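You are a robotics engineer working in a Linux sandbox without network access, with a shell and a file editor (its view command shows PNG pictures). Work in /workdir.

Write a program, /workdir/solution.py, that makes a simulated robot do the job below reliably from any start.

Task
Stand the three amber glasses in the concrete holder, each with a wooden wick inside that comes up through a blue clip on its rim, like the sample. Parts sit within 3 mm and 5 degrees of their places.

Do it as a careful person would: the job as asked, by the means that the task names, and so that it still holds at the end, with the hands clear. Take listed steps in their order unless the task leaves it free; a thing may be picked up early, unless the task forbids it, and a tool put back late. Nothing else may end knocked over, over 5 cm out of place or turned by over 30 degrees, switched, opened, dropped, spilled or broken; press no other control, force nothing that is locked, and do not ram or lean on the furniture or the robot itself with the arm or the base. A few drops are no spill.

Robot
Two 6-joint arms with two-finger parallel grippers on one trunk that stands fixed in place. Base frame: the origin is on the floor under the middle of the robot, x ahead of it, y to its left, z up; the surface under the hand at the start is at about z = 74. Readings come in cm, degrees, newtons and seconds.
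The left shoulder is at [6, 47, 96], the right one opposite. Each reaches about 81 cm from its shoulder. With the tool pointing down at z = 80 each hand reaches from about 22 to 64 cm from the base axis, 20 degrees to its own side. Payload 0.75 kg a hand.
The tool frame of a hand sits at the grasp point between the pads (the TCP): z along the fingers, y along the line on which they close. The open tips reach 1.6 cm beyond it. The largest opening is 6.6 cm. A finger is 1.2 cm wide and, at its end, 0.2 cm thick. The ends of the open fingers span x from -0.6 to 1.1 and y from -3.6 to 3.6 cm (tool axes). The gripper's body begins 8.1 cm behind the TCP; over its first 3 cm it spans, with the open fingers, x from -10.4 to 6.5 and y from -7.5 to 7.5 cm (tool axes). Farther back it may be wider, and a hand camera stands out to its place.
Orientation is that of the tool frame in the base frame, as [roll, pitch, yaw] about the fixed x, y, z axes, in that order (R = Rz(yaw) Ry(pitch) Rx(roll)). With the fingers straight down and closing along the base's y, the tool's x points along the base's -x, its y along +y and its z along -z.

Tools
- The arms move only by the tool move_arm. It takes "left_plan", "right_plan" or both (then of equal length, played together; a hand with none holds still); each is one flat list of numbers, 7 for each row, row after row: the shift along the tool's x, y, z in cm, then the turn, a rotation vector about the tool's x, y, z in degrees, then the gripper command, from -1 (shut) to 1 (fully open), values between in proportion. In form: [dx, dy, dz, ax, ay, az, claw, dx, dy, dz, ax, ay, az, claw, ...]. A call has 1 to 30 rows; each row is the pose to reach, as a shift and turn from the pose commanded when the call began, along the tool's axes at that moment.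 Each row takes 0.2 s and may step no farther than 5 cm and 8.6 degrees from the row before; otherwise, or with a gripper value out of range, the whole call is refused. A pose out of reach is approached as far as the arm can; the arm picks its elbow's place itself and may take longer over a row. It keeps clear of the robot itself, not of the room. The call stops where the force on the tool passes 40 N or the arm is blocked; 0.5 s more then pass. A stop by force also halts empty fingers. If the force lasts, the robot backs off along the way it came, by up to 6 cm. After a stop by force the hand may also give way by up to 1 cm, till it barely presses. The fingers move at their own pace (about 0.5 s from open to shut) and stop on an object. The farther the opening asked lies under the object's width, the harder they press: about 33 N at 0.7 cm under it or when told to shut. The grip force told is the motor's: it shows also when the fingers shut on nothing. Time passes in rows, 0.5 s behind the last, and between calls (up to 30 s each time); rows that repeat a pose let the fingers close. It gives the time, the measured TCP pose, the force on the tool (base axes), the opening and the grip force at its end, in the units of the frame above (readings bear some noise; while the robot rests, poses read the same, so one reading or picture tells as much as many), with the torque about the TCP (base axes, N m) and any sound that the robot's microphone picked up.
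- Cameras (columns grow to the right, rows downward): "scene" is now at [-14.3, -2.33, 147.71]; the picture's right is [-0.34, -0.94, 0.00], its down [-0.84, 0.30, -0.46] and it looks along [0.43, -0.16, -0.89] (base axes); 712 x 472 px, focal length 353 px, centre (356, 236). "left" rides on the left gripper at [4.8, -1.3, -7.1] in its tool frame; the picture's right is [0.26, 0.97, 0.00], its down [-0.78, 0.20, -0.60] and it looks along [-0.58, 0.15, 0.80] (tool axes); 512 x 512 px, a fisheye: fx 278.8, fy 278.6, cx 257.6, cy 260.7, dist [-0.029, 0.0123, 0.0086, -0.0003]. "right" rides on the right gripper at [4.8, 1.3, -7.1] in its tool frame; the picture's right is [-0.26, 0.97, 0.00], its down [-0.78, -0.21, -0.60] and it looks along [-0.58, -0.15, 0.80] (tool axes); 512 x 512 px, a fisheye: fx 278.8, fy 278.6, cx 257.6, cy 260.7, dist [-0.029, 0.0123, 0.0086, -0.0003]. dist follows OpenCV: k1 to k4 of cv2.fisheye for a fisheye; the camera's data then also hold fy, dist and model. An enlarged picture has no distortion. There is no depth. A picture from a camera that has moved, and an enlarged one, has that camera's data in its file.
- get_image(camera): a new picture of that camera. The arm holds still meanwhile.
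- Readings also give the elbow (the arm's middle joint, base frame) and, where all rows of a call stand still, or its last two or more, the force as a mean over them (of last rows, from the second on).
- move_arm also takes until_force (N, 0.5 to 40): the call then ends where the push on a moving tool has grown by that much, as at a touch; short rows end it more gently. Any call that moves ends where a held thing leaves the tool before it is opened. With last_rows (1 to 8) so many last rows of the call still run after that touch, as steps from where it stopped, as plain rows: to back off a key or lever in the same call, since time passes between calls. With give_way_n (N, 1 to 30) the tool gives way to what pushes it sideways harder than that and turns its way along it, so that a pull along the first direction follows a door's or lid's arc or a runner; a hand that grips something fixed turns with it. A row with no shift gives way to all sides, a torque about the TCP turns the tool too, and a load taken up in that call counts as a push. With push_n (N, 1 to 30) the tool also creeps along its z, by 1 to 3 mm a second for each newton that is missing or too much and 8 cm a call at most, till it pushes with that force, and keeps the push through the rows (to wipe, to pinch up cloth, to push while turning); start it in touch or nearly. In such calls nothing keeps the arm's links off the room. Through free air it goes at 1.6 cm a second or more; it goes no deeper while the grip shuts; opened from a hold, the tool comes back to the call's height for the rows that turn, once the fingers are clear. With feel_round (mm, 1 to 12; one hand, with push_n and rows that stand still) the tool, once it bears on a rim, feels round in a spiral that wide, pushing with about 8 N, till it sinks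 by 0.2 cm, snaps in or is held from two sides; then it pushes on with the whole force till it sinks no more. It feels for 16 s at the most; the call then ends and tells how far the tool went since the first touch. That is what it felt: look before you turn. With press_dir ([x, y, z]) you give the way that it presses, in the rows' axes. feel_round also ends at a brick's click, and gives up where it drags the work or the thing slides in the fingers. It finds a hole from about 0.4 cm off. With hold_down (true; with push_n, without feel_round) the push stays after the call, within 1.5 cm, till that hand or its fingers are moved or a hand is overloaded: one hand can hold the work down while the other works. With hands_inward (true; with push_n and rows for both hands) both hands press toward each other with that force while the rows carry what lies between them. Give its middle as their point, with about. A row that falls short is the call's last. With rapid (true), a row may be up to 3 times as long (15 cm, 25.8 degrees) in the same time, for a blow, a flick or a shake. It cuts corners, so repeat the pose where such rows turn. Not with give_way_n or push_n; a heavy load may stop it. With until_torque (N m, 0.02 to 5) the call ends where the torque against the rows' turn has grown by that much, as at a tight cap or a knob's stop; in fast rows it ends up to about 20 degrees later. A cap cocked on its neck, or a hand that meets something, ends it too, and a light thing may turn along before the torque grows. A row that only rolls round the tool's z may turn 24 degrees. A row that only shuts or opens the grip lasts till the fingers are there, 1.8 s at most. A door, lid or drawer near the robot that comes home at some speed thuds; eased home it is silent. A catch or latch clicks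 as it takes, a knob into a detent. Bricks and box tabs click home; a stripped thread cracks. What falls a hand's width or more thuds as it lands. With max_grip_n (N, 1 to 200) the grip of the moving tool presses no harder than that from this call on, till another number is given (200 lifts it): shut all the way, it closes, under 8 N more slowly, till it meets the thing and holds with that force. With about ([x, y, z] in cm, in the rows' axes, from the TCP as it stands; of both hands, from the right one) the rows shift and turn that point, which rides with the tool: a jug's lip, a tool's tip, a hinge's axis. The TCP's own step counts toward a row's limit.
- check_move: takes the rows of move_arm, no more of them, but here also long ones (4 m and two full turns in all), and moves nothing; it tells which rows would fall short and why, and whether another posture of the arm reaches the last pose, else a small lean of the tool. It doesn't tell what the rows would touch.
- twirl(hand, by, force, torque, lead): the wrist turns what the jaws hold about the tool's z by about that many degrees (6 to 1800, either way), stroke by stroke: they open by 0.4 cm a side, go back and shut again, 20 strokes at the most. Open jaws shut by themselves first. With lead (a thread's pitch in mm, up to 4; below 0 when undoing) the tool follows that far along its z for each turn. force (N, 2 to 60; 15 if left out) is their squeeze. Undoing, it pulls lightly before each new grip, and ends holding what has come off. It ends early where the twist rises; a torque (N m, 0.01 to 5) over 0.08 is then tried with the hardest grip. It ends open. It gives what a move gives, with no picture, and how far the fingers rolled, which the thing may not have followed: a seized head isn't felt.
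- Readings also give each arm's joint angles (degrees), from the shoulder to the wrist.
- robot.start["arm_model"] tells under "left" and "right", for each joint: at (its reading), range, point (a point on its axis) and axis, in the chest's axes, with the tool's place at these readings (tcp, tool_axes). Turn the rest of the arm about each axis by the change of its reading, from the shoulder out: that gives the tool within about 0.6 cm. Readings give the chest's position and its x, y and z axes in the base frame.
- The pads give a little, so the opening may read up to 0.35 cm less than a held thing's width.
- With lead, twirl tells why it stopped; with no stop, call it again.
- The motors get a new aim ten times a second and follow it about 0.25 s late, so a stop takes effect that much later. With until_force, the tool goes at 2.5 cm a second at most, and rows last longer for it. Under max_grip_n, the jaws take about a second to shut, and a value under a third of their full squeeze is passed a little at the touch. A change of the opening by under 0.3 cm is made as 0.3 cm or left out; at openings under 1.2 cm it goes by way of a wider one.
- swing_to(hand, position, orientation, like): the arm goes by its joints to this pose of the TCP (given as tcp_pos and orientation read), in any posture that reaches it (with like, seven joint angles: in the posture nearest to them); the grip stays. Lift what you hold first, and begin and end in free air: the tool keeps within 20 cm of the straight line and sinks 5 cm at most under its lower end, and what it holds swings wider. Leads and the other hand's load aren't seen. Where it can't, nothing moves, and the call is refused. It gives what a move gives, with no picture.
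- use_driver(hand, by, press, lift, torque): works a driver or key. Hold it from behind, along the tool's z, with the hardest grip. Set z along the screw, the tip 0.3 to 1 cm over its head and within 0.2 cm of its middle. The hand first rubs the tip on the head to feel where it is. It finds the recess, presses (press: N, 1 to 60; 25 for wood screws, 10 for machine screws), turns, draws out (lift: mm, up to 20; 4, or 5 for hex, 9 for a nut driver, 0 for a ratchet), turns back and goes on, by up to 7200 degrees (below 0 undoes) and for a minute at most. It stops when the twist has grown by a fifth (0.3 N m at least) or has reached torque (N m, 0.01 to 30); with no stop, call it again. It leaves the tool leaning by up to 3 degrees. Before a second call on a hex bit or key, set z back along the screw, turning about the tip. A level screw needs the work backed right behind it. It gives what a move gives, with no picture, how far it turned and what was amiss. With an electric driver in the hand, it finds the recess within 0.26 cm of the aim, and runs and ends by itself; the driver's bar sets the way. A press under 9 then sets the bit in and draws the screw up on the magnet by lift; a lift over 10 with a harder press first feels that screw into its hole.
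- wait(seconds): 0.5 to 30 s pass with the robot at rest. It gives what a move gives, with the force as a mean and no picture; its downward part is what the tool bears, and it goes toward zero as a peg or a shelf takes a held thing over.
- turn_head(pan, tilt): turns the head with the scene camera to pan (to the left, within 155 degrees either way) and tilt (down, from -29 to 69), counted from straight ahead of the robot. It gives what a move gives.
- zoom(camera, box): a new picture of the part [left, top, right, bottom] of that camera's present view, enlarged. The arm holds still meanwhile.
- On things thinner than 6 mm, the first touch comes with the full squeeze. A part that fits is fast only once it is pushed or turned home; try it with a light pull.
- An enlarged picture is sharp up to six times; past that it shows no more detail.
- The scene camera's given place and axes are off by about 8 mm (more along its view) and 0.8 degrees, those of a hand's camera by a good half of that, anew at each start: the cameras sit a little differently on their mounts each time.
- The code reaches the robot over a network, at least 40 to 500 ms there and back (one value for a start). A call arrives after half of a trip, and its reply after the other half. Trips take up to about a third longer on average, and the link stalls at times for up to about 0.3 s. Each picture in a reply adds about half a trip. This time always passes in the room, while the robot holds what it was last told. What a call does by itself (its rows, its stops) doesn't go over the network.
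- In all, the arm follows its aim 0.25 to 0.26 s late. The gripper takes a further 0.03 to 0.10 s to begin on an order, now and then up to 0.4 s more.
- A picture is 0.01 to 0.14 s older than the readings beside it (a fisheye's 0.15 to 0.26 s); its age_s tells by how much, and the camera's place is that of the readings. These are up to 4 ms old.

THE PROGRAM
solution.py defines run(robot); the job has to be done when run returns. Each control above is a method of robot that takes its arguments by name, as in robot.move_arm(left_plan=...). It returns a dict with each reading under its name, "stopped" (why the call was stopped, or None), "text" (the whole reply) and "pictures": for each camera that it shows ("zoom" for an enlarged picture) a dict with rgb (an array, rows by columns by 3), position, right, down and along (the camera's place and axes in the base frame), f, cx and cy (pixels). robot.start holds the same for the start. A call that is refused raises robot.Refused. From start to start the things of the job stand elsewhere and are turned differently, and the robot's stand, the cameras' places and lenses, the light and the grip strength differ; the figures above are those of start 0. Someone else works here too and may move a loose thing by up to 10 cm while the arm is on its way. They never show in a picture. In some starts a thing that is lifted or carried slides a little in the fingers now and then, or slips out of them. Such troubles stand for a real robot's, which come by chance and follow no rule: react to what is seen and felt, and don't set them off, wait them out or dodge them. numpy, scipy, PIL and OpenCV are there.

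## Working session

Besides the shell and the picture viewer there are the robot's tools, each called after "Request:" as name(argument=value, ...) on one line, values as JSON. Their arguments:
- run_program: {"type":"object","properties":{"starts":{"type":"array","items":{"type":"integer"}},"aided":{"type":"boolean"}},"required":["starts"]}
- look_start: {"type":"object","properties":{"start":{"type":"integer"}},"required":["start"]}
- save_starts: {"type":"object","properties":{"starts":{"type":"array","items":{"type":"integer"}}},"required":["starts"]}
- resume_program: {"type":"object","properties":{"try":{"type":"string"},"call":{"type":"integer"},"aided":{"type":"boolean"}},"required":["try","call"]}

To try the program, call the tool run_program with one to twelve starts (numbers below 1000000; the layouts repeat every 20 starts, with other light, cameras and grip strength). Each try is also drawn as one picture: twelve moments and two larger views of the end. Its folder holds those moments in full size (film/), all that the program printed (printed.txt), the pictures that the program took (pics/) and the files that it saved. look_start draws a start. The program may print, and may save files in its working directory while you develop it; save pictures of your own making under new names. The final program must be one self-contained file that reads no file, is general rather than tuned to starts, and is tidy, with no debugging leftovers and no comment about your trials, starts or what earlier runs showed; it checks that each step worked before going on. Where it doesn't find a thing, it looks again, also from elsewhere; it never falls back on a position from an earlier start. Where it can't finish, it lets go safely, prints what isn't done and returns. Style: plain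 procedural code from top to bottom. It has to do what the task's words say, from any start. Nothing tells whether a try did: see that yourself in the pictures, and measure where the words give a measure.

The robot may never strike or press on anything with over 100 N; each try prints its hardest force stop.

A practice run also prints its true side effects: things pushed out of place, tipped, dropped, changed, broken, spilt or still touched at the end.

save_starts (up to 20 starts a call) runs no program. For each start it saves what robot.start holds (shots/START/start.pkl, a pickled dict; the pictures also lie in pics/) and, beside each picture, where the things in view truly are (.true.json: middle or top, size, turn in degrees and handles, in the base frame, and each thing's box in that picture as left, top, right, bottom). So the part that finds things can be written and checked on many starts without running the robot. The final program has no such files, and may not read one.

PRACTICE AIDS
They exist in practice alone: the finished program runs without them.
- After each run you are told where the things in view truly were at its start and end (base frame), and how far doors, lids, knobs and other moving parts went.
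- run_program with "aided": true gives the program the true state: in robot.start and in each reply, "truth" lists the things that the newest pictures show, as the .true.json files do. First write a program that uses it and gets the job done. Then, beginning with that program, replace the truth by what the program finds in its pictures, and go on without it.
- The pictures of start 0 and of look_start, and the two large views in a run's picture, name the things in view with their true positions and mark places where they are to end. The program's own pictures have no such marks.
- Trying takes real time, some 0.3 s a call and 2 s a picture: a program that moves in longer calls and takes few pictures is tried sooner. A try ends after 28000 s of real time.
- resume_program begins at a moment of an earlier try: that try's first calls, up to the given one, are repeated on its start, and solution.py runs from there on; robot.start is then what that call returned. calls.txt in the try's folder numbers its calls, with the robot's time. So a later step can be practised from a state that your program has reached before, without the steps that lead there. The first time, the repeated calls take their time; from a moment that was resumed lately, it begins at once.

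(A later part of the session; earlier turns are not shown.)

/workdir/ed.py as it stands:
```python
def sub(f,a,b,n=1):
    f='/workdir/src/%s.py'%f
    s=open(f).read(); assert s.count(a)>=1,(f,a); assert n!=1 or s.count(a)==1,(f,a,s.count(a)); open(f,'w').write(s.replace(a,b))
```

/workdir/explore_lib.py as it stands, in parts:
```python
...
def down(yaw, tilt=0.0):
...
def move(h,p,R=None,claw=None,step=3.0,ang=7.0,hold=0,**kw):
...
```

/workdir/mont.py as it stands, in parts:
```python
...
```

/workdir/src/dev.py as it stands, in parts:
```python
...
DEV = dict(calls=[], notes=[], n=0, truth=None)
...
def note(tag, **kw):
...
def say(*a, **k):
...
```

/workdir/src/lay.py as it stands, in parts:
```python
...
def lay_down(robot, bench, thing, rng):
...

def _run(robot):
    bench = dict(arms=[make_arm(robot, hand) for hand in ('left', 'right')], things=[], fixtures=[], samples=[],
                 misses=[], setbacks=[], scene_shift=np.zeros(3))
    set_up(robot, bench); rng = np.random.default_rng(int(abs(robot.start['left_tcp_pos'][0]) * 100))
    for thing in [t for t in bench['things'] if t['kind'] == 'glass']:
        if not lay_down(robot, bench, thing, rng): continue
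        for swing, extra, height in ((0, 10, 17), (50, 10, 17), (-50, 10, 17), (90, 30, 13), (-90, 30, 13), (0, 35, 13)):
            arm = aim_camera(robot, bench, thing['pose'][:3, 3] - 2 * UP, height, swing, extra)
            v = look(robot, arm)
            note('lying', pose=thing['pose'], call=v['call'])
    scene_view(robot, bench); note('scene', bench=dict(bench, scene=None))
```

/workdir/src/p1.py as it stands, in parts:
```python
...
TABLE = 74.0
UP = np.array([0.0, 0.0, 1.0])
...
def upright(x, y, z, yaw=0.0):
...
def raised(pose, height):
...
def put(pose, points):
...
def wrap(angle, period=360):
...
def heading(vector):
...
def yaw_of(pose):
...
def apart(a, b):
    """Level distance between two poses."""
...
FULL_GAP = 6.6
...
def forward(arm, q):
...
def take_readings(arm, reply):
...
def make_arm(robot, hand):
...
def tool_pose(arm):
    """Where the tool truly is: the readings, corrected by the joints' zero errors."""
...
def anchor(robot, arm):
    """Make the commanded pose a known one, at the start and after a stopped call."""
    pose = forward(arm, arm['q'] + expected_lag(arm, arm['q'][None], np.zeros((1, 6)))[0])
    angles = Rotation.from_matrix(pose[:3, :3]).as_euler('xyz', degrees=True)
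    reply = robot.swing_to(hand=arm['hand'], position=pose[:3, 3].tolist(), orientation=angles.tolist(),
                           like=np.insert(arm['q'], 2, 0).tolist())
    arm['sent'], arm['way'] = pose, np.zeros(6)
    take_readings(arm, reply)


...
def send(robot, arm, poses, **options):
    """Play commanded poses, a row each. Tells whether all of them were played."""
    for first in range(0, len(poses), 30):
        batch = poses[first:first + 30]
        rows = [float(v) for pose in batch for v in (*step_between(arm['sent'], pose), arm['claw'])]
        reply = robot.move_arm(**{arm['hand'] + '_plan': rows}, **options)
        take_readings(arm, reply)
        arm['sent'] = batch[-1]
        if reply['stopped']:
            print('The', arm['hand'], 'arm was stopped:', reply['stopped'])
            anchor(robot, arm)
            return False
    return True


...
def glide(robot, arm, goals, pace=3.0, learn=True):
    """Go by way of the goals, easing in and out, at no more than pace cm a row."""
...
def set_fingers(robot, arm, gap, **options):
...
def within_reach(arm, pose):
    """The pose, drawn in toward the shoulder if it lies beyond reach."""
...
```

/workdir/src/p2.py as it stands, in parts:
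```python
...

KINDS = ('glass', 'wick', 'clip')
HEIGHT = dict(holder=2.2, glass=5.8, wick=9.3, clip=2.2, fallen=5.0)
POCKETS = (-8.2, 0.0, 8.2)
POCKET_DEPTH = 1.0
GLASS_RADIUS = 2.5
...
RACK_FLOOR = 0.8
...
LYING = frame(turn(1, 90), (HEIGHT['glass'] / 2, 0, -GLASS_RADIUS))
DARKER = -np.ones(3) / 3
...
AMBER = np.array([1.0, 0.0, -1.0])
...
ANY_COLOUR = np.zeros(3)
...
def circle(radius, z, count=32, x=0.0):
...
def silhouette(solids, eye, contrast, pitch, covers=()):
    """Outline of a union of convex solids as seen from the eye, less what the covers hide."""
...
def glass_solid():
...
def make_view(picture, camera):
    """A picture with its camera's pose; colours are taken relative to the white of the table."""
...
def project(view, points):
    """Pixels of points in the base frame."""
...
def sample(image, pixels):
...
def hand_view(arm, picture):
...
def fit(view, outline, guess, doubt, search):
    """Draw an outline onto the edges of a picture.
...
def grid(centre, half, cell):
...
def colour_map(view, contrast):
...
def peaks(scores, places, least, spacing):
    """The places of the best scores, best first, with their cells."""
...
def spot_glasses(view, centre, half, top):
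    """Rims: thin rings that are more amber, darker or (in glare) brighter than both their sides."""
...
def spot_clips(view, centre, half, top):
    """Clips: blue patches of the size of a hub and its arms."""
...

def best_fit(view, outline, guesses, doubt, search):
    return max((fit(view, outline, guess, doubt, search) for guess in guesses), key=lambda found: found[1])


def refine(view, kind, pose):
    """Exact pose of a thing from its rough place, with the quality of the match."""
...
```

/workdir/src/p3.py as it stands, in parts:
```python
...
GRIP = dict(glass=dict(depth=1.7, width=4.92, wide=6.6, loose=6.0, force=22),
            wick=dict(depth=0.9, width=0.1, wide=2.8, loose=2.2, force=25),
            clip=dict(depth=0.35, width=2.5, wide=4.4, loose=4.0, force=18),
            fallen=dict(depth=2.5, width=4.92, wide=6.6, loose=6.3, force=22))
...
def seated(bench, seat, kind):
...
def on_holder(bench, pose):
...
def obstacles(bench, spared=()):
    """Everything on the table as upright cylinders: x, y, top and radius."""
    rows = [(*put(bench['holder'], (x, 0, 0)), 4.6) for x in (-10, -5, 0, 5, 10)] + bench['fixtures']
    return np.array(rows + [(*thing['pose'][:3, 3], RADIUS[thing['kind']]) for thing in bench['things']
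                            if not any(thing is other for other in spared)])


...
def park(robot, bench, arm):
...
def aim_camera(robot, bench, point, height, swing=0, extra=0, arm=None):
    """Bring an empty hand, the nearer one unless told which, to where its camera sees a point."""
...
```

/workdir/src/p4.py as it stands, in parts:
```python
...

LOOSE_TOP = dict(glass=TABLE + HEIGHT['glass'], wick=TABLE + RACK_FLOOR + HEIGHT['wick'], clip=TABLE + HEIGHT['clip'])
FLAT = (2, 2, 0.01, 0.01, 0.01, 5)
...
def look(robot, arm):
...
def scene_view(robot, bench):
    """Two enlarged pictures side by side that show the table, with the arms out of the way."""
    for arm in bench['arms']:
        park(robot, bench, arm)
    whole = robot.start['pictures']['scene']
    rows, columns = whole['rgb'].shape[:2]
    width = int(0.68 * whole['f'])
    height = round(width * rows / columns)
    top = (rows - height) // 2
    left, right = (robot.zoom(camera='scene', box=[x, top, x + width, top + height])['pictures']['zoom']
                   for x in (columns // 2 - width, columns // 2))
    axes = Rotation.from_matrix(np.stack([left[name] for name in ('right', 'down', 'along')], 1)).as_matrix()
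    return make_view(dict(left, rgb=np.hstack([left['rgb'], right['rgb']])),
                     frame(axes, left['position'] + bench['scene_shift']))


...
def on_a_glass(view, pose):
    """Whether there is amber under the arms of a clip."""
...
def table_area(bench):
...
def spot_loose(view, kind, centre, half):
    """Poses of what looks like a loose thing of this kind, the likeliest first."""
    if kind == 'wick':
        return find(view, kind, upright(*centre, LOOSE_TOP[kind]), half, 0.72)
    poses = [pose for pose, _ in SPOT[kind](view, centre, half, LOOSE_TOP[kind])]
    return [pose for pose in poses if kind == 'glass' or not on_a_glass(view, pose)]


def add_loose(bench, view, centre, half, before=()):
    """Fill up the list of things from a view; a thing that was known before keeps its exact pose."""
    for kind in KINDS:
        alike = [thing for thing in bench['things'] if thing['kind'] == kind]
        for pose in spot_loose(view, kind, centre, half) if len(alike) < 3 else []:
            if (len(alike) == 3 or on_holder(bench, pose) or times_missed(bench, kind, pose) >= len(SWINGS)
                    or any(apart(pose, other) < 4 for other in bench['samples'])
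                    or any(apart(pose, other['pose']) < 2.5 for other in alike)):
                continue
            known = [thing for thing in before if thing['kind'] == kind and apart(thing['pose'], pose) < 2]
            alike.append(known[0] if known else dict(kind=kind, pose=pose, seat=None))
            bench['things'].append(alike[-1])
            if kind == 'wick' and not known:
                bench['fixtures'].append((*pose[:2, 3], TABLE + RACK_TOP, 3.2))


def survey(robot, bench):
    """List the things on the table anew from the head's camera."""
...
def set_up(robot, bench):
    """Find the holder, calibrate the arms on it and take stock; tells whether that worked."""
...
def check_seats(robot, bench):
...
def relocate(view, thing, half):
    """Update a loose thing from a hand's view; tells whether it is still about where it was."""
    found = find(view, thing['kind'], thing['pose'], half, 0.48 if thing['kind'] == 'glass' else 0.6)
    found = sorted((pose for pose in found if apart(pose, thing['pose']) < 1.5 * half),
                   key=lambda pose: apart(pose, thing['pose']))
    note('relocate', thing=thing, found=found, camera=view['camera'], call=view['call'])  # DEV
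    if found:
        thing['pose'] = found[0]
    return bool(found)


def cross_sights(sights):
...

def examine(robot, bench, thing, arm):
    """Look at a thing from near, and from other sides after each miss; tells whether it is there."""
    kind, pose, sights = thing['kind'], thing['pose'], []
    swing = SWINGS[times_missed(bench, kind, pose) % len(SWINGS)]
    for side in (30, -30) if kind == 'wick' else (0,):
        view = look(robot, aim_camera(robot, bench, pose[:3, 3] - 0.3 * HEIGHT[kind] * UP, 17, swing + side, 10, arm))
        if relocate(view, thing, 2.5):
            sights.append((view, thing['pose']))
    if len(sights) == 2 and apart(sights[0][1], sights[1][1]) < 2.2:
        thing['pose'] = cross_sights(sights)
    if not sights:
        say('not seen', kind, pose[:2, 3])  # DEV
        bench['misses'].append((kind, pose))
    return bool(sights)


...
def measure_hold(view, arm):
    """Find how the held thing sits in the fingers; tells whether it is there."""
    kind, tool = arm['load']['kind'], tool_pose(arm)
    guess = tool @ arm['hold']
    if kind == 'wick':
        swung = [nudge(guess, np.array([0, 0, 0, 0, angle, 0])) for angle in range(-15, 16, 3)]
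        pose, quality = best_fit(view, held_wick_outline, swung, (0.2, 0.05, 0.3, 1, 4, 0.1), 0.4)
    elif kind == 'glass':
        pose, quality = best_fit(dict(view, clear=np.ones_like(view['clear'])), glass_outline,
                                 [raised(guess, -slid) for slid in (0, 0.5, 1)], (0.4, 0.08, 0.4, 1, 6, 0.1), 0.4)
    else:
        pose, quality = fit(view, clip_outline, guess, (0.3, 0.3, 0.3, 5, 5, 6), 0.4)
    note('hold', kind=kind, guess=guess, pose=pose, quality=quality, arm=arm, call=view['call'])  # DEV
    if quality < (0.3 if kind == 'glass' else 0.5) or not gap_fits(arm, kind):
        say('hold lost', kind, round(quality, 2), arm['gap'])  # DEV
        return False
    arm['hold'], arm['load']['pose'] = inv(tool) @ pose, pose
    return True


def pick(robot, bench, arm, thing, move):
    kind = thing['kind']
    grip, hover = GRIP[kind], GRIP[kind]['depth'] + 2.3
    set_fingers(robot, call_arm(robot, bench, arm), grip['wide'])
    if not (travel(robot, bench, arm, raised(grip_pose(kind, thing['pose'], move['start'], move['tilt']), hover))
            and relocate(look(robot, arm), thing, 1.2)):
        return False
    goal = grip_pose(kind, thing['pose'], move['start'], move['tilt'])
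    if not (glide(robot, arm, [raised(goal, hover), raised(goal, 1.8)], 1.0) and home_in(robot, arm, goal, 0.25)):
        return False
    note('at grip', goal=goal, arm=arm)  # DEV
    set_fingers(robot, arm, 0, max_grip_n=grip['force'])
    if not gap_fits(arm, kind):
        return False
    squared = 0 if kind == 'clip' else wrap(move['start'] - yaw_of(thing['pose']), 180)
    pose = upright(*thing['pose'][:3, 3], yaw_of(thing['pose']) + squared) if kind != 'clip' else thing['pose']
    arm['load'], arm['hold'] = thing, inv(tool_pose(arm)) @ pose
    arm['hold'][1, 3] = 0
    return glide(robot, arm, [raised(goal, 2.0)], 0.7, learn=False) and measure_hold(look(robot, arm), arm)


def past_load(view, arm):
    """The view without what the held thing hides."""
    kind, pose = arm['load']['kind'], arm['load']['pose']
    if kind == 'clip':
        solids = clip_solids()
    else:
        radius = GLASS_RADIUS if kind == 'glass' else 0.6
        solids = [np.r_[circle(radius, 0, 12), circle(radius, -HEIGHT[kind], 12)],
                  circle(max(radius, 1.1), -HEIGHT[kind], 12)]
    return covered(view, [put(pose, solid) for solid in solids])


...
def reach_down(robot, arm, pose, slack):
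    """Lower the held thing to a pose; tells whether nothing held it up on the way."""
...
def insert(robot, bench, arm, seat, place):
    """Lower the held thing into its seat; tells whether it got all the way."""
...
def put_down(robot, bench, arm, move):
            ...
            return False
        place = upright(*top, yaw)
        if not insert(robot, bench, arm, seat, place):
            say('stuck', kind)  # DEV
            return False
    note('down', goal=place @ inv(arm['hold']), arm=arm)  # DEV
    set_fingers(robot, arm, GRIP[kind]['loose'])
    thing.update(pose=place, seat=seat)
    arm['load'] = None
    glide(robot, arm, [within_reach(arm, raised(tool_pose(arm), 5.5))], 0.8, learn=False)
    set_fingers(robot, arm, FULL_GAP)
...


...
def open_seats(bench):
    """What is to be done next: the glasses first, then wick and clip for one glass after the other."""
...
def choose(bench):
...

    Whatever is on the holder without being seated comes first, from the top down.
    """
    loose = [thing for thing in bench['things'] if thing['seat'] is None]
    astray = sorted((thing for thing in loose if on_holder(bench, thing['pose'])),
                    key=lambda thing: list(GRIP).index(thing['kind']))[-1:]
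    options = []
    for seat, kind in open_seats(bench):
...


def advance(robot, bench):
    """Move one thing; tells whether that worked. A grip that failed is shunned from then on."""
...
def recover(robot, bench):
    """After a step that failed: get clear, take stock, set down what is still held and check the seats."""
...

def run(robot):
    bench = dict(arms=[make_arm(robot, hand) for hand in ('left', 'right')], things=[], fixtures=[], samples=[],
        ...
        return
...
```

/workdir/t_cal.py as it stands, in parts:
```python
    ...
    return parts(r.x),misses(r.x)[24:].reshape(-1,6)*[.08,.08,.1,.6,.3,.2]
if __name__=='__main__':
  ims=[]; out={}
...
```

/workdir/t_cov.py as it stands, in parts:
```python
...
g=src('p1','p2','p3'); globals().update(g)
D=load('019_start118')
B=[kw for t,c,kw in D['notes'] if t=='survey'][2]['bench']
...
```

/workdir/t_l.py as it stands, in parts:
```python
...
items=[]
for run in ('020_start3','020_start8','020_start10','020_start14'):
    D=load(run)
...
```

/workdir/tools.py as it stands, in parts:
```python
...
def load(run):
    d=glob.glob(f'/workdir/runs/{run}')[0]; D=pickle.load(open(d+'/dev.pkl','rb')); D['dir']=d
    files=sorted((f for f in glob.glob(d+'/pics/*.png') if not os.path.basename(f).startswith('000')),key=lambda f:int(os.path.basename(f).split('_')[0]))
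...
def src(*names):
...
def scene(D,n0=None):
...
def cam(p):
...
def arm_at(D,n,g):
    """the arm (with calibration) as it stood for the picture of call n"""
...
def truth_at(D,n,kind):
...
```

View /workdir/view/a.png

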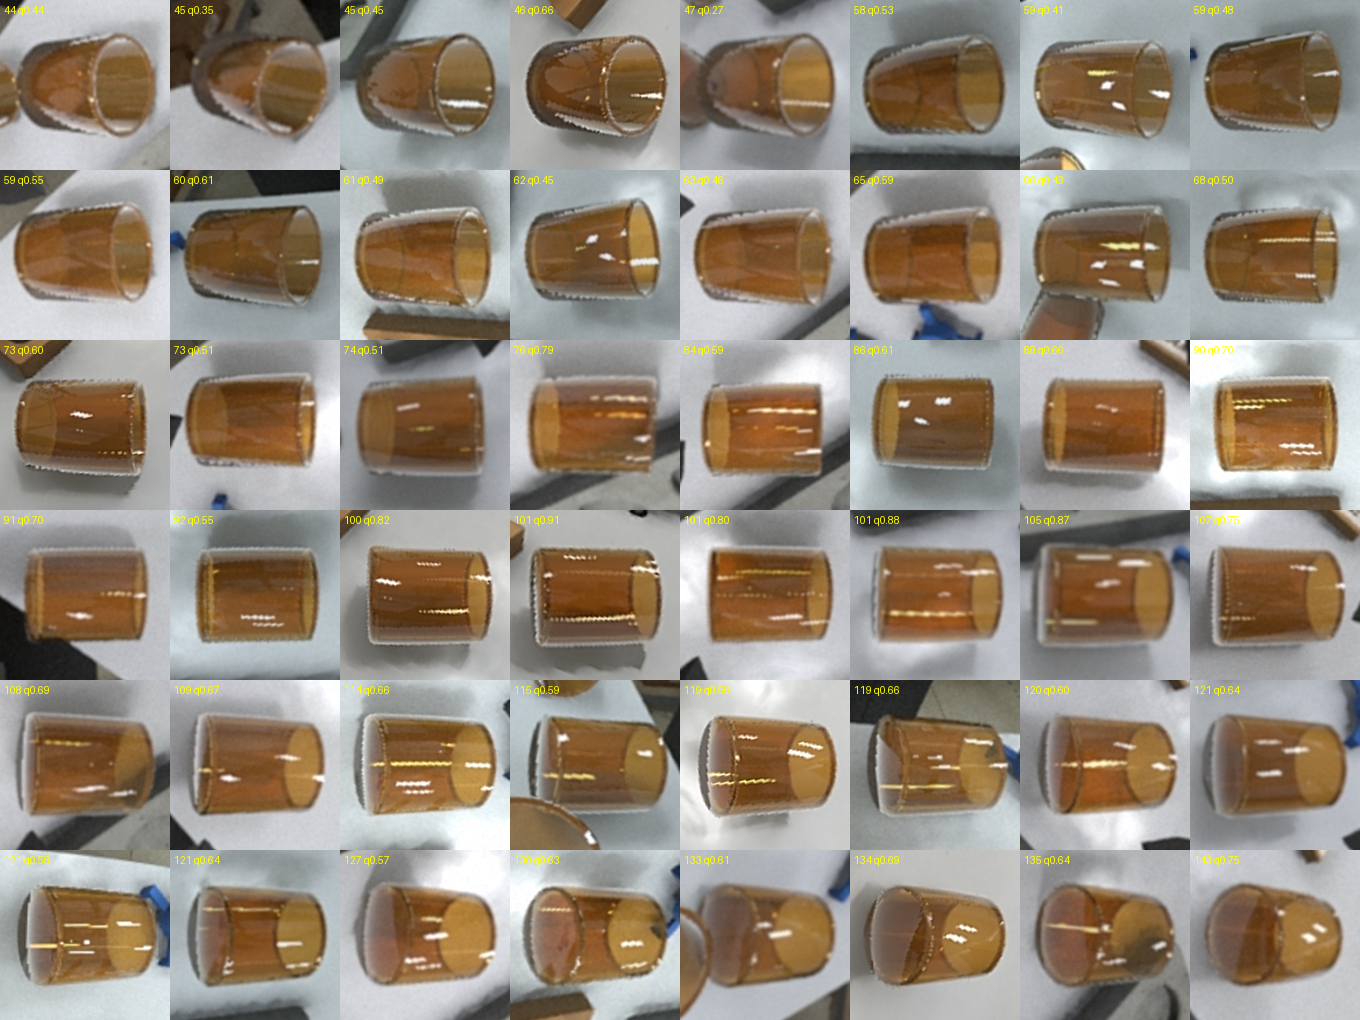

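```bash
cd /workdir; cat > t_l2.py <<'E'
from tools import *
g=src('p1','p2','p3'); globals().update(g)
items=[]
for run in ('020_start3','020_start8','020_start10','020_start14'):
    D=load(run)
    for t,n,kw in D['notes']:
        if t!='lying' or run=='020_start14' and kw['call']>81: continue
        arm,p=arm_at(D,kw['call'],g); v=hand_view(arm,p)
        items.append((run,kw['call'],v,kw['pose']))
if __name__=='__main__':
  rows=[]
  for run,n,v,pose in items:
    P,q=fit(v,fallen_outline,pose,(1,1,.3,.1,1,10),.6)
    eye=put(inv(P),v['camera'][:3,3])+[0,0,2.5]; ang=np.degrees(np.arccos(eye[0]/norm(eye)))
    ends=[np.median(np.log(sample(v['rgb'],project(v,put(P@LYING,np.concatenate([circle(r,z,12) for r in (.5,1,1.5)])))[None])[0]+.05),axis=0) for z in (0,-5.8)]
    d=ends[0]-ends[1]; rows.append((ang,*d,2*d[1]-d[0]-d[2],d[1]-d[2]))
  for r in sorted(rows): print(np.round(r,2))
E
python3 t_l2.py
```

```text
[44.27 -0.06  0.08  0.12  0.1  -0.04]
[45.14 -0.03  0.   -0.23  0.26  0.23]
[45.78  0.05  0.12 -0.02  0.22  0.15]
[46.3  -0.03  0.08  0.05  0.13  0.03]
[47.32  0.29  0.32 -0.06  0.41  0.38]
[58.14  0.19  0.28  0.07  0.31  0.21]
[59.33 -0.11 -0.02 -0.04  0.12  0.02]
[59.39 -0.08  0.09  0.31 -0.05 -0.22]
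[59.41 -0.07  0.09  0.14  0.1  -0.05]
[60.08  0.02  0.19  0.43 -0.08 -0.24]
[61.99  0.13  0.25  0.09  0.27  0.16]
[62.4   0.38  0.46  0.29  0.24  0.16]
[63.71 -0.08  0.07  0.1   0.11 -0.04]
[65.41  0.24  0.36  0.41  0.07 -0.05]
[66.28  0.03  0.1   0.03  0.14  0.07]
[68.18  0.15  0.26  0.34  0.03 -0.08]
[73.15 -0.06 -0.02  0.03 -0.01 -0.05]
[73.25  0.18  0.27  0.4  -0.05 -0.14]
[74.83 -0.11 -0.06  0.12 -0.12 -0.18]
[76.98 -0.32 -0.26  0.11 -0.3  -0.36]
[84.79 -0.21 -0.21  0.12 -0.32 -0.33]
[86.69 -0.22 -0.29 -0.18 -0.17 -0.11]
[88.57  0.   -0.03  0.01 -0.07 -0.04]
[90.88  0.06  0.1   0.11  0.03 -0.01]
[91.29  0.18  0.21  0.22  0.03 -0.01]
[92.31  0.16  0.26  0.3   0.07 -0.04]
[100.62   0.45   0.51   0.32   0.25   0.19]
[101.12   0.21   0.22  -0.03   0.26   0.25]
[101.15   0.28   0.32   0.16   0.22   0.17]
[101.61   0.13   0.07  -0.26   0.26   0.33]
[105.28   0.27   0.26  -0.13   0.38   0.39]
[107.21   0.3    0.27  -0.05   0.3    0.33]
[108.03   0.04  -0.01  -0.35   0.29   0.35]
[109.52   0.36   0.33  -0.02   0.32   0.35]
[114.66   0.26   0.16  -0.32   0.38   0.48]
[115.6    0.05  -0.12  -0.58   0.29   0.46]
[119.14   0.14  -0.02  -0.52   0.34   0.5 ]
[119.64   0.19   0.06  -0.41   0.34   0.47]
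[120.78   0.2    0.09  -0.36   0.35   0.45]
[121.3    0.35   0.28  -0.2    0.4    0.48]
[121.62   0.25   0.07  -0.41   0.32   0.49]
[121.63   0.17   0.07  -0.41   0.38   0.48]
[127.59   0.27   0.25  -0.28   0.52   0.53]
[130.58   0.15   0.22  -0.17   0.46   0.39]
[133.9    0.37   0.33  -0.07   0.37   0.41]
[134.75   0.38   0.34  -0.06   0.36   0.4 ]
[135.66  -0.08  -0.01  -0.33   0.4    0.32]
[143.8    0.38   0.37   0.02   0.35   0.35]
```

```bash
cd /workdir; python3 - <<'E'
from ed import sub
sub('p2','''SPOT = dict(glass=spot_glasses, wick=spot_wicks, clip=spot_clips)


''','''def spot_fallen(view, centre, half, top):
    """Glasses on their sides: deep amber patches of their size."""
    places = grid(centre, np.add(half, 6), 0.2) + (top - GLASS_RADIUS) * UP
    amber = np.float32(sample(colour_map(view, AMBER), project(view, places)) > 0.75)
    score = (cv2.GaussianBlur(amber, (0, 0), 7) - cv2.GaussianBlur(amber, (0, 0), 20))[30:-30, 30:-30]
    return [(upright(*place[:2], top), value) for place, value, _ in peaks(score, places[30:-30, 30:-30], 0.3, 4)]


SPOT = dict(glass=spot_glasses, wick=spot_wicks, clip=spot_clips, fallen=spot_fallen)

''')
sub('p2','''    return best_fit(view, wick_outline, turned''','''    if kind == 'fallen':
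        return best_fit(view, fallen_outline, turned, (1, 1, 0.15, 0.1, 1, 15), 0.7)
    return best_fit(view, wick_outline, turned''')
E
cat > t_l3.py <<'E'
from t_l2 import *
import sys
rng=np.random.default_rng(0)
def variant(R,L,contrast):
    def o(eye): return silhouette([put(LYING,np.r_[circle(R,-(5.8-L)/2,24),circle(R,-5.8+(5.8-L)/2,24)])],eye,contrast,.12)
    return o
for name,o in dict(a=variant(2.5,5.8,AMBER/.22),b=variant(2.35,5.7,AMBER/.22),c=variant(2.3,5.6,AMBER/.3),d=variant(2.45,5.8,ANY_COLOUR),e=variant(2.4,5.7,(AMBER+DARKER)/.3),f=variant(2.4,5.7,(AMBER+2*DARKER)/.4)).items():
    g['fallen_outline']=o; E=[]
    for run,n,v,pose in items:
        guess=upright(*(pose[:2,3]+rng.uniform(-2,2,2)),79)
        S=spot_fallen(v,guess[:2,3],4,79)
        if not S: print('nospot',run,n); E.append([np.nan]*6); continue
        S.sort(key=lambda s:apart(s[0],guess))
        P,q=refine(v,'fallen',S[0][0]); E.append([*put(inv(pose),P[:3,3]),wrap(yaw_of(P)-yaw_of(pose),180),q,S[0][1]])
    E=np.array(E); G=E.reshape(-1,6,6); R=(G-np.nanmedian(G,1,keepdims=True)).reshape(-1,6)
    print(name,'rms',np.sqrt(np.nanmean(R**2,0))[:4],'max',np.nanmax(abs(R),0)[:4],'z',np.nanmean(E[:,2]).round(2),'q',np.nanpercentile(E[:,4],[0,10,50]),'spot',np.nanmin(E[:,5]).round(2),'badyaw',(abs(R[:,3])>10).sum())
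print('as upright',np.round(sorted(max([refine(v,'glass',p)[1] for p in [raised(pose,.8)]+[p for p,_ in spot_glasses(v,pose[:2,3],2.5,79.8)]]) for run,n,v,pose in items)[-12:],2))
E
python3 t_l3.py
```

```text
nospot 020_start3 85
nospot 020_start10 60
a rms [0.75 0.27 0.14 2.06] max [4.87 1.08 0.45 6.67] z -0.29 q [0.21 0.44 0.58] spot 0.32 badyaw 0
nospot 020_start3 85
nospot 020_start10 60
b rms [ 0.48  0.31  0.11 17.8 ] max [ 2.68  1.49  0.33 85.65] z 0.1 q [0.22 0.48 0.67] spot 0.32 badyaw 2
nospot 020_start3 85
nospot 020_start10 60
c rms [ 0.49  0.32  0.12 17.59] max [ 2.52  1.54  0.28 88.95] z 0.28 q [0.19 0.38 0.59] spot 0.34 badyaw 2
nospot 020_start3 85
nospot 020_start10 60
d rms [ 0.76  0.29  0.11 17.51] max [ 4.32  1.12  0.44 85.88] z -0.08 q [0.47 0.77 0.9 ] spot 0.34 badyaw 3
nospot 020_start3 85
nospot 020_start10 60
e rms [0.14 0.19 0.17 1.8 ] max [0.45 0.72 0.56 6.7 ] z 0.06 q [0.61 0.68 0.83] spot 0.33 badyaw 0
nospot 020_start3 85
nospot 020_start10 60
f rms [0.7  0.2  0.16 2.11] max [4.67 0.69 0.49 6.71] z 0.07 q [0.42 0.68 0.83] spot 0.35 badyaw 0
as upright [0.32 0.33 0.34 0.35 0.36 0.37 0.38 0.39 0.4  0.4  0.42 0.45]
```

```bash
cd /workdir; python3 - <<'E'
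from ed import sub
sub('p2','''    return silhouette([put(LYING, glass_solid())], eye, AMBER / 0.22, 0.12)''','''    """The very edge of the wall looks clear."""
    solid = np.r_[circle(GLASS_RADIUS - 0.1, -0.05, 24), circle(GLASS_RADIUS - 0.1, 0.05 - HEIGHT['glass'], 24)]
    return silhouette([put(LYING, solid)], eye, (AMBER + DARKER) / 0.3, 0.12)''')
sub('p2','''def glass_solid():
    return np.r_[circle(GLASS_RADIUS, 0, 24), circle(GLASS_RADIUS, -HEIGHT['glass'], 24)]


''','')
sub('p2',"places[30:-30, 30:-30], 0.3, 4)","places[30:-30, 30:-30], 0.2, 4)")
E
cat > t_l4.py <<'E'
from tools import *
from multiprocessing import Pool
g=src('p1','p2','p3','p4'); globals().update(g)
def job(a):
    run,last=a
    D=load(run); B=[kw for t,c,kw in D['notes'] if t=='survey'][0]['bench']; n0=[c for t,c,kw in D['notes'] if t=='survey'][0]-1
    if last: n0=last
    p=scene(D,n0); C=cam(p); C[:3,3]+=B['scene_shift']; v=make_view(p,C)
    T=[x for n in (n0,n0+1) for x in truth_at(D,n,'glass')]
    def label(P,r):
        d=[(norm(P[:2,3]-x['centre'][:2]),x['tilt']) for x in T]; d=min(d)
        return ('up' if d[1]<20 else 'fallen') if d[0]<r else 'sample' if any(apart(P,s)<4 for s in B['samples']) else 'FALSE'
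    out=[]
    for P,s in spot_glasses(v,*table_area(B),79.8): out.append(('ring',label(P,2.5),s,refine(v,'glass',P)[1],run,P[:2,3].round()))
    for P,s in spot_fallen(v,*table_area(B),79):
        Q,q=refine(v,'fallen',P); out.append(('blob',label(Q,2.5),s,q,run,Q[:2,3].round()))
    return out
jobs=[(os.path.basename(d),0) for d in sorted(glob.glob('runs/01[5-9]_*')) if os.path.exists(d+'/dev.pkl')]+[('019_start118',111),('020_start3',133),('020_start8',76),('020_start10',128),('020_start14',102)]
def safe(a):
    try: return job(a)
    except Exception as e: print(a,repr(e)); return []
R=sum(Pool(4).map(safe,jobs),[])
for det in ('ring','blob'):
    for lab in ('up','fallen','sample','FALSE'):
        r=[x for x in R if x[:2]==(det,lab)]
        if r: print(det,lab,len(r),'score',np.percentile([x[2] for x in r],[0,10,50,90,100]),'q',np.percentile([x[3] for x in r],[0,10,50,90,100]))
print([(x[0],round(x[2],2),round(x[3],2),x[4][4:],x[5].tolist()) for x in R if x[1]=='FALSE' and (x[3]>.55 or x[0]=='ring' and x[2]>.4)])
E
nproc; time python3 t_l4.py
```

```text
2
('016_start6', 0) KeyError('samples')
('016_start12', 0) KeyError('samples')
('016_start13', 0) KeyError('samples')
('016_start2', 0) KeyError('samples')
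('015_start0', 0) KeyError('samples')
('015_start11', 0) KeyError('samples')
('016_start1', 0) KeyError('samples')
('016_start3', 0) KeyError('samples')
('016_start4', 0) KeyError('samples')
('016_start5', 0) KeyError('samples')
ring up 60 score [0.45 0.63 0.72 0.91 0.96] q [0.42 0.65 0.84 0.94 0.97]
ring fallen 5 score [0.35 0.36 0.4  0.56 0.56] q [0.26 0.27 0.31 0.32 0.32]
ring sample 23 score [0.32 0.34 0.39 0.45 0.46] q [0.18 0.21 0.26 0.28 0.31]
ring FALSE 93 score [0.3  0.3  0.33 0.46 0.56] q [0.   0.1  0.18 0.26 0.46]
blob up 3 score [0.21 0.22 0.23 0.25 0.26] q [0.56 0.56 0.56 0.77 0.82]
blob fallen 9 score [0.38 0.41 0.49 0.56 0.57] q [0.74 0.77 0.86 0.93 0.93]
blob sample 22 score [0.22 0.24 0.32 0.39 0.4 ] q [0.31 0.34 0.44 0.52 0.53]
blob FALSE 4 score [0.23 0.25 0.3  0.32 0.33] q [0.3  0.3  0.35 0.41 0.42]
[('ring', np.float32(0.56), np.float64(0.16), 'start17', [46.0, 26.0]), ('ring', np.float32(0.5), np.float64(0.16), 'start17', [46.0, 26.0]), ('ring', np.float32(0.47), np.float64(0.34), 'start101', [38.0, 34.0]), ('ring', np.float32(0.5), np.float64(0.33), 'start103', [39.0, 33.0]), ('ring', np.float32(0.5), np.float64(0.42), 'start112', [39.0, 40.0]), ('ring', np.float32(0.4), np.float64(0.22), 'start112', [50.0, 28.0]), ('ring', np.float32(0.4), np.float64(0.17), 'start113', [49.0, 26.0]), ('ring', np.float32(0.47), np.float64(0.11), 'start118', [47.0, 3.0]), ('ring', np.float32(0.44), np.float64(0.25), 'start118', [47.0, -5.0]), ('ring', np.float32(0.5), np.float64(0.33), 'start3', [34.0, 15.0]), ('ring', np.float32(0.47), np.float64(0.46), 'start3', [32.0, -9.0]), ('ring', np.float32(0.52), np.float64(0.26), 'start8', [34.0, -31.0]), ('ring', np.float32(0.52), np.float64(0.39), 'start10', [28.0, 27.0]), ('ring', np.float32(0.43), np.float64(0.23), 'start10',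 [34.0, 9.0]), ('ring', np.float32(0.4), np.float64(0.17), 'start14', [48.0, 26.0])]
real	0m14.772s
user	0m26.969s
sys	0m1.395s
```

```bash
cd /workdir; python3 - <<'E'
from ed import sub
sub('p2',"KINDS = ('glass', 'wick', 'clip')\n","KINDS = ('glass', 'wick', 'clip')\nPART = dict(glass='glass', wick='wick', clip='clip', fallen='glass')\n")
sub('p2','''def best_fit(view''','''def mouth_first(view, pose):
    """A fallen glass with its mouth toward +x. Seen from the base's side, the far end is far yellower."""
    if put(inv(pose), view['camera'][:3, 3])[0] > 0:
        pose = pose @ upright(0, 0, 0, 180)
    discs = [np.concatenate([circle(radius, z, 12) for radius in (0.5, 1, 1.5)]) for z in (0, -HEIGHT['glass'])]
    far, near = np.median(sample(colour_map(view, (-1, 2, -1)), project(view, put(pose @ LYING, discs))), axis=1)
    note('mouth', far=far, near=near, call=view['call'], pose=pose)  # DEV
    return pose if far - near > 0.14 else pose @ upright(0, 0, 0, 180)


def best_fit(view''')
sub('p4','''LOOSE_TOP = dict(glass=TABLE + HEIGHT['glass'], wick=TABLE + RACK_FLOOR + HEIGHT['wick'], clip=TABLE + HEIGHT['clip'])''',
'''LOOSE_TOP = {kind: TABLE + HEIGHT[kind] + RACK_FLOOR * (kind == 'wick') for kind in PART}''')
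sub('p4','''    poses = [pose for pose, _ in SPOT[kind](view, centre, half, LOOSE_TOP[kind])]
    return [pose for pose in poses if kind == 'glass' or not on_a_glass(view, pose)]
''','''    if kind == 'clip':
        return [pose for pose, _ in spot_clips(view, centre, half, LOOSE_TOP[kind]) if not on_a_glass(view, pose)]
    rated = [(refine(view, shape, pose)[1] - handicap, *pose[:2, 3]) for shape, handicap in (('glass', 0), ('fallen', 0.2))
             for pose, _ in SPOT[shape](view, centre, half, LOOSE_TOP[shape])]
    return [upright(x, y, LOOSE_TOP[kind]) for quality, x, y in sorted(rated, reverse=True) if quality > 0.28]
''')
sub('p4',"alike = [thing for thing in bench['things'] if thing['kind'] == kind]","alike = [thing for thing in bench['things'] if PART[thing['kind']] == kind]")
sub('p4',"any(apart(pose, other['pose']) < 2.5 for other in alike)","any(apart(pose, other['pose']) < (4.3 if kind == 'glass' else 2.5) for other in alike)")
sub('p4','''    if found:
        thing['pose'] = found[0]
    return bool(found)
''','''    if found:
        reverse = thing['kind'] == 'fallen' and found[0][:3, 0] @ thing['pose'][:3, 0] < 0
        thing['pose'] = found[0] @ upright(0, 0, 0, 180 * reverse)
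    return bool(found)
''')
sub('p4',"0.48 if thing['kind'] == 'glass' else 0.6)","0.48 if PART[thing['kind']] == 'glass' else 0.6)")
sub('p4','''def examine(robot, bench, thing, arm):''','''def examine_fallen(robot, bench, thing, arm, view):
    """Whether a glass lies here on its side. Two more views, along its axis, must agree on where its mouth is."""
    floor = bench['holder'][2, 3] if on_holder(bench, thing['pose']) else TABLE
    lying, poses = dict(kind='fallen', pose=upright(*thing['pose'][:2, 3], floor + HEIGHT['fallen'])), []
    if not relocate(view, lying, 3.5):
        return False
    middle = lying['pose'][:3, 3] - GLASS_RADIUS * UP
    swing = wrap(yaw_of(lying['pose']) - heading(middle - arm['shoulder']), 180)
    for side in (12, -12):
        view = look(robot, aim_camera(robot, bench, middle, 15, swing + side, 15, arm))
        sight = view['camera'][:3, 3] - middle
        if not relocate(view, lying, 1.5) or abs(sight @ lying['pose'][:3, 0]) < 0.33 * norm(sight):
            return False
        poses.append(mouth_first(view, lying['pose']))
    say('fallen', poses[1][:3, 3], yaw_of(poses[0]), yaw_of(poses[1]))  # DEV
    if abs(wrap(yaw_of(poses[0]) - yaw_of(poses[1]))) > 12:
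        return False
    thing.update(kind='fallen', pose=poses[1])
    return True


def examine(robot, bench, thing, arm):''')
sub('p4','''    if not sights:
        say('not seen', kind, pose[:2, 3])  # DEV
        bench['misses'].append((kind, pose))
    return bool(sights)
''','''    if sights or kind == 'glass' and examine_fallen(robot, bench, thing, arm, view):
        return True
    say('not seen', kind, pose[:2, 3])  # DEV
    bench['misses'].append((kind, pose))
    return False
''')
sub('p4','''    else:
        pose, quality = fit(view, clip_outline, guess, (0.3, 0.3, 0.3, 5, 5, 6), 0.4)
''','''    elif kind == 'clip':
        pose, quality = fit(view, clip_outline, guess, (0.3, 0.3, 0.3, 5, 5, 6), 0.4)
    else:
        pose, quality = fit(view, fallen_outline, guess, (0.3, 0.05, 0.1, 0.1, 1, 0.5), 0.4)
''')
sub('p4',"quality < (0.3 if kind == 'glass' else 0.5)","quality < (0.3 if PART[kind] == 'glass' else 0.5)")
sub('p4','''    squared = 0 if kind == 'clip' else wrap(move['start'] - yaw_of(thing['pose']), 180)
    pose = upright(*thing['pose'][:3, 3], yaw_of(thing['pose']) + squared) if kind != 'clip' else thing['pose']
''','''    pose, yaw = thing['pose'], yaw_of(thing['pose'])
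    if kind != 'clip':
        pose = upright(*pose[:3, 3], yaw + wrap(move['start'] - yaw, 180))   # the fingers square it up
''')
sub('p4','''    Whatever is on the holder without being seated comes first, from the top down.''','''    Whatever has fallen over, or is on the holder without being seated, comes first, from the top down.''')
sub('p4','''    astray = sorted((thing for thing in loose if on_holder(bench, thing['pose'])),
                    key=lambda thing: list(GRIP).index(thing['kind']))[-1:]''','''    astray = sorted((thing for thing in loose if on_holder(bench, thing['pose']) or thing['kind'] == 'fallen'),
                    key=lambda thing: list(PART).index(thing['kind']))[-1:]''')
sub('p4','''                arm['load'] = None
                load['pose'] = upright''','''                arm['load'], load['kind'] = None, PART[load['kind']]
                load['pose'] = upright''')
s=open('/workdir/src/p4.py').read()
s=s[:s.index('def run(robot):')]+'''def work(robot, bench):
    """Move thing after thing until all seats pass their check, or too much has gone wrong."""
    troubles = 0
    for _ in range(70):
        if not open_seats(bench):
            if check_seats(robot, bench):
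                return
        elif any(arm['load'] for arm in bench['arms']) or not advance(robot, bench):
            troubles += 1
            say('TROUBLE')  # DEV
            recover(robot, bench)
            if troubles > 14:
                return


def let_go(robot, arm):
    """Lower what is still held until it bears on something, and draw the open hand away upward."""
    while tool_pose(arm)[2, 3] > TABLE + 2.5:
        if not reach_down(robot, arm, raised(tool_pose(arm) @ arm['hold'], -1), 0.6):
            break
    set_fingers(robot, arm, FULL_GAP)
    arm['load'] = None
    glide(robot, arm, [within_reach(arm, raised(tool_pose(arm), 8))], 0.8, learn=False)


def run(robot):
    bench = dict(arms=[make_arm(robot, hand) for hand in ('left', 'right')], things=[], fixtures=[], samples=[],
                 misses=[], setbacks=[], scene_shift=np.zeros(3))
    if not set_up(robot, bench):
        print('Nothing is done: the holder was not found.')
        return
    work(robot, bench)
    for arm in bench['arms']:
        if arm['load']:
            let_go(robot, arm)
        park(robot, bench, arm)
    for seat in range(3):
        for kind in KINDS:
            if not seated(bench, seat, kind):
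                print('Not done: the', kind, 'of pocket', seat + 1)
'''
open('/workdir/src/p4.py','w').write(s)
sub('p1','''    reply = robot.swing_to(hand=arm['hand'], position=pose[:3, 3].tolist(), orientation=angles.tolist(),
                           like=np.insert(arm['q'], 2, 0).tolist())
    arm['sent'], arm['way'] = pose, np.zeros(6)
    take_readings(arm, reply)
''','''    arm['sent'], arm['way'] = forward(arm, arm['q']), np.zeros(6)
    try:
        take_readings(arm, robot.swing_to(hand=arm['hand'], position=pose[:3, 3].tolist(), orientation=angles.tolist(),
                                          like=np.insert(arm['q'], 2, 0).tolist()))
        arm['sent'] = pose
    except robot.Refused as refusal:
        print('The', arm['hand'], 'arm goes on from its readings:', refusal)
''')
sub('p1','''        reply = robot.move_arm(**{arm['hand'] + '_plan': rows}, **options)
''','''        try:
            reply = robot.move_arm(**{arm['hand'] + '_plan': rows}, **options)
        except robot.Refused as refusal:
            print('A move of the', arm['hand'], 'arm was refused:', refusal)
            return False
''')
s=open('/workdir/src/lay.py').read()
s=s[:s.index('def _run(robot)')]+'''def _run(robot):
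    bench = dict(arms=[make_arm(robot, hand) for hand in ('left', 'right')], things=[], fixtures=[], samples=[],
                 misses=[], setbacks=[], scene_shift=np.zeros(3))
    set_up(robot, bench); rng = np.random.default_rng(int(abs(robot.start['left_tcp_pos'][0]) * 100))
    for thing in [t for t in bench['things'] if t['kind'] == 'glass']:
        lay_down(robot, bench, thing, rng)
    bench['things'] = []
    survey(robot, bench)
    for k in range(16):
        if all(seated(bench, s, 'glass') for s in range(3)): break
        if any(arm['load'] for arm in bench['arms']) or not advance(robot, bench):
            say('TROUBLE'); recover(robot, bench)
    scene_view(robot, bench)
'''
open('/workdir/src/lay.py','w').write(s)
E
cat > t_l5.py <<'E'
from t_l2 import *
notes=[]; g['note']=lambda t,**k: notes.append(k)
r=[]
for run,n,v,pose in items:
    P,q=refine(v,'fallen',pose); M=mouth_first(v,P); e=v['camera'][:3,3]-P[:3,3]+[0,0,2.5]
    r.append((round(np.degrees(np.arccos(e@pose[:3,0]/norm(e)))),round(float(notes[-1]['far']-notes[-1]['near']),2),int(abs(wrap(yaw_of(M)-yaw_of(pose)))<20)))
print(sorted(r))
E
python3 t_l5.py; cat src/p1.py src/p2.py src/p3.py src/p4.py src/dev.py src/lay.py > solution.py; python3 -m pyflakes solution.py; python3 -m py_compile solution.py
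```

```text
[(39, -0.18, 1), (45, -0.12, 1), (46, -0.18, 1), (46, -0.12, 1), (47, -0.34, 1), (56, -0.22, 1), (59, -0.06, 1), (59, 0.05, 1), (60, -0.1, 1), (60, 0.07, 1), (63, -0.21, 1), (63, -0.17, 1), (64, -0.05, 1), (64, -0.04, 1), (68, -0.08, 1), (69, -0.0, 1), (74, 0.0, 1), (74, 0.03, 1), (77, 0.11, 1), (80, 0.27, 0), (84, 0.24, 0), (86, 0.14, 1), (88, 0.14, 1), (91, 0.03, 0), (92, 0.03, 0), (93, 0.06, 0), (99, 0.26, 1), (100, 0.27, 1), (103, 0.27, 1), (103, 0.28, 1), (108, 0.32, 1), (109, 0.26, 1), (109, 0.36, 1), (111, 0.28, 1), (113, 0.29, 1), (115, 0.29, 1), (118, 0.27, 1), (118, 0.29, 1), (120, 0.35, 1), (121, 0.3, 1), (121, 0.32, 1), (121, 0.37, 1), (128, 0.4, 1), (130, 0.37, 1), (133, 0.35, 1), (135, 0.31, 1), (135, 0.33, 1), (143, 0.31, 1)]
python3.13: No module named pyflakes
```

```bash
cd /workdir; sed -i 's/far - near > 0.14/far - near > 0.17/' src/p2.py; cat src/p1.py src/p2.py src/p3.py src/p4.py src/dev.py src/lay.py > solution.py; python3 -m py_compile solution.py
```

```text
(no output)
```

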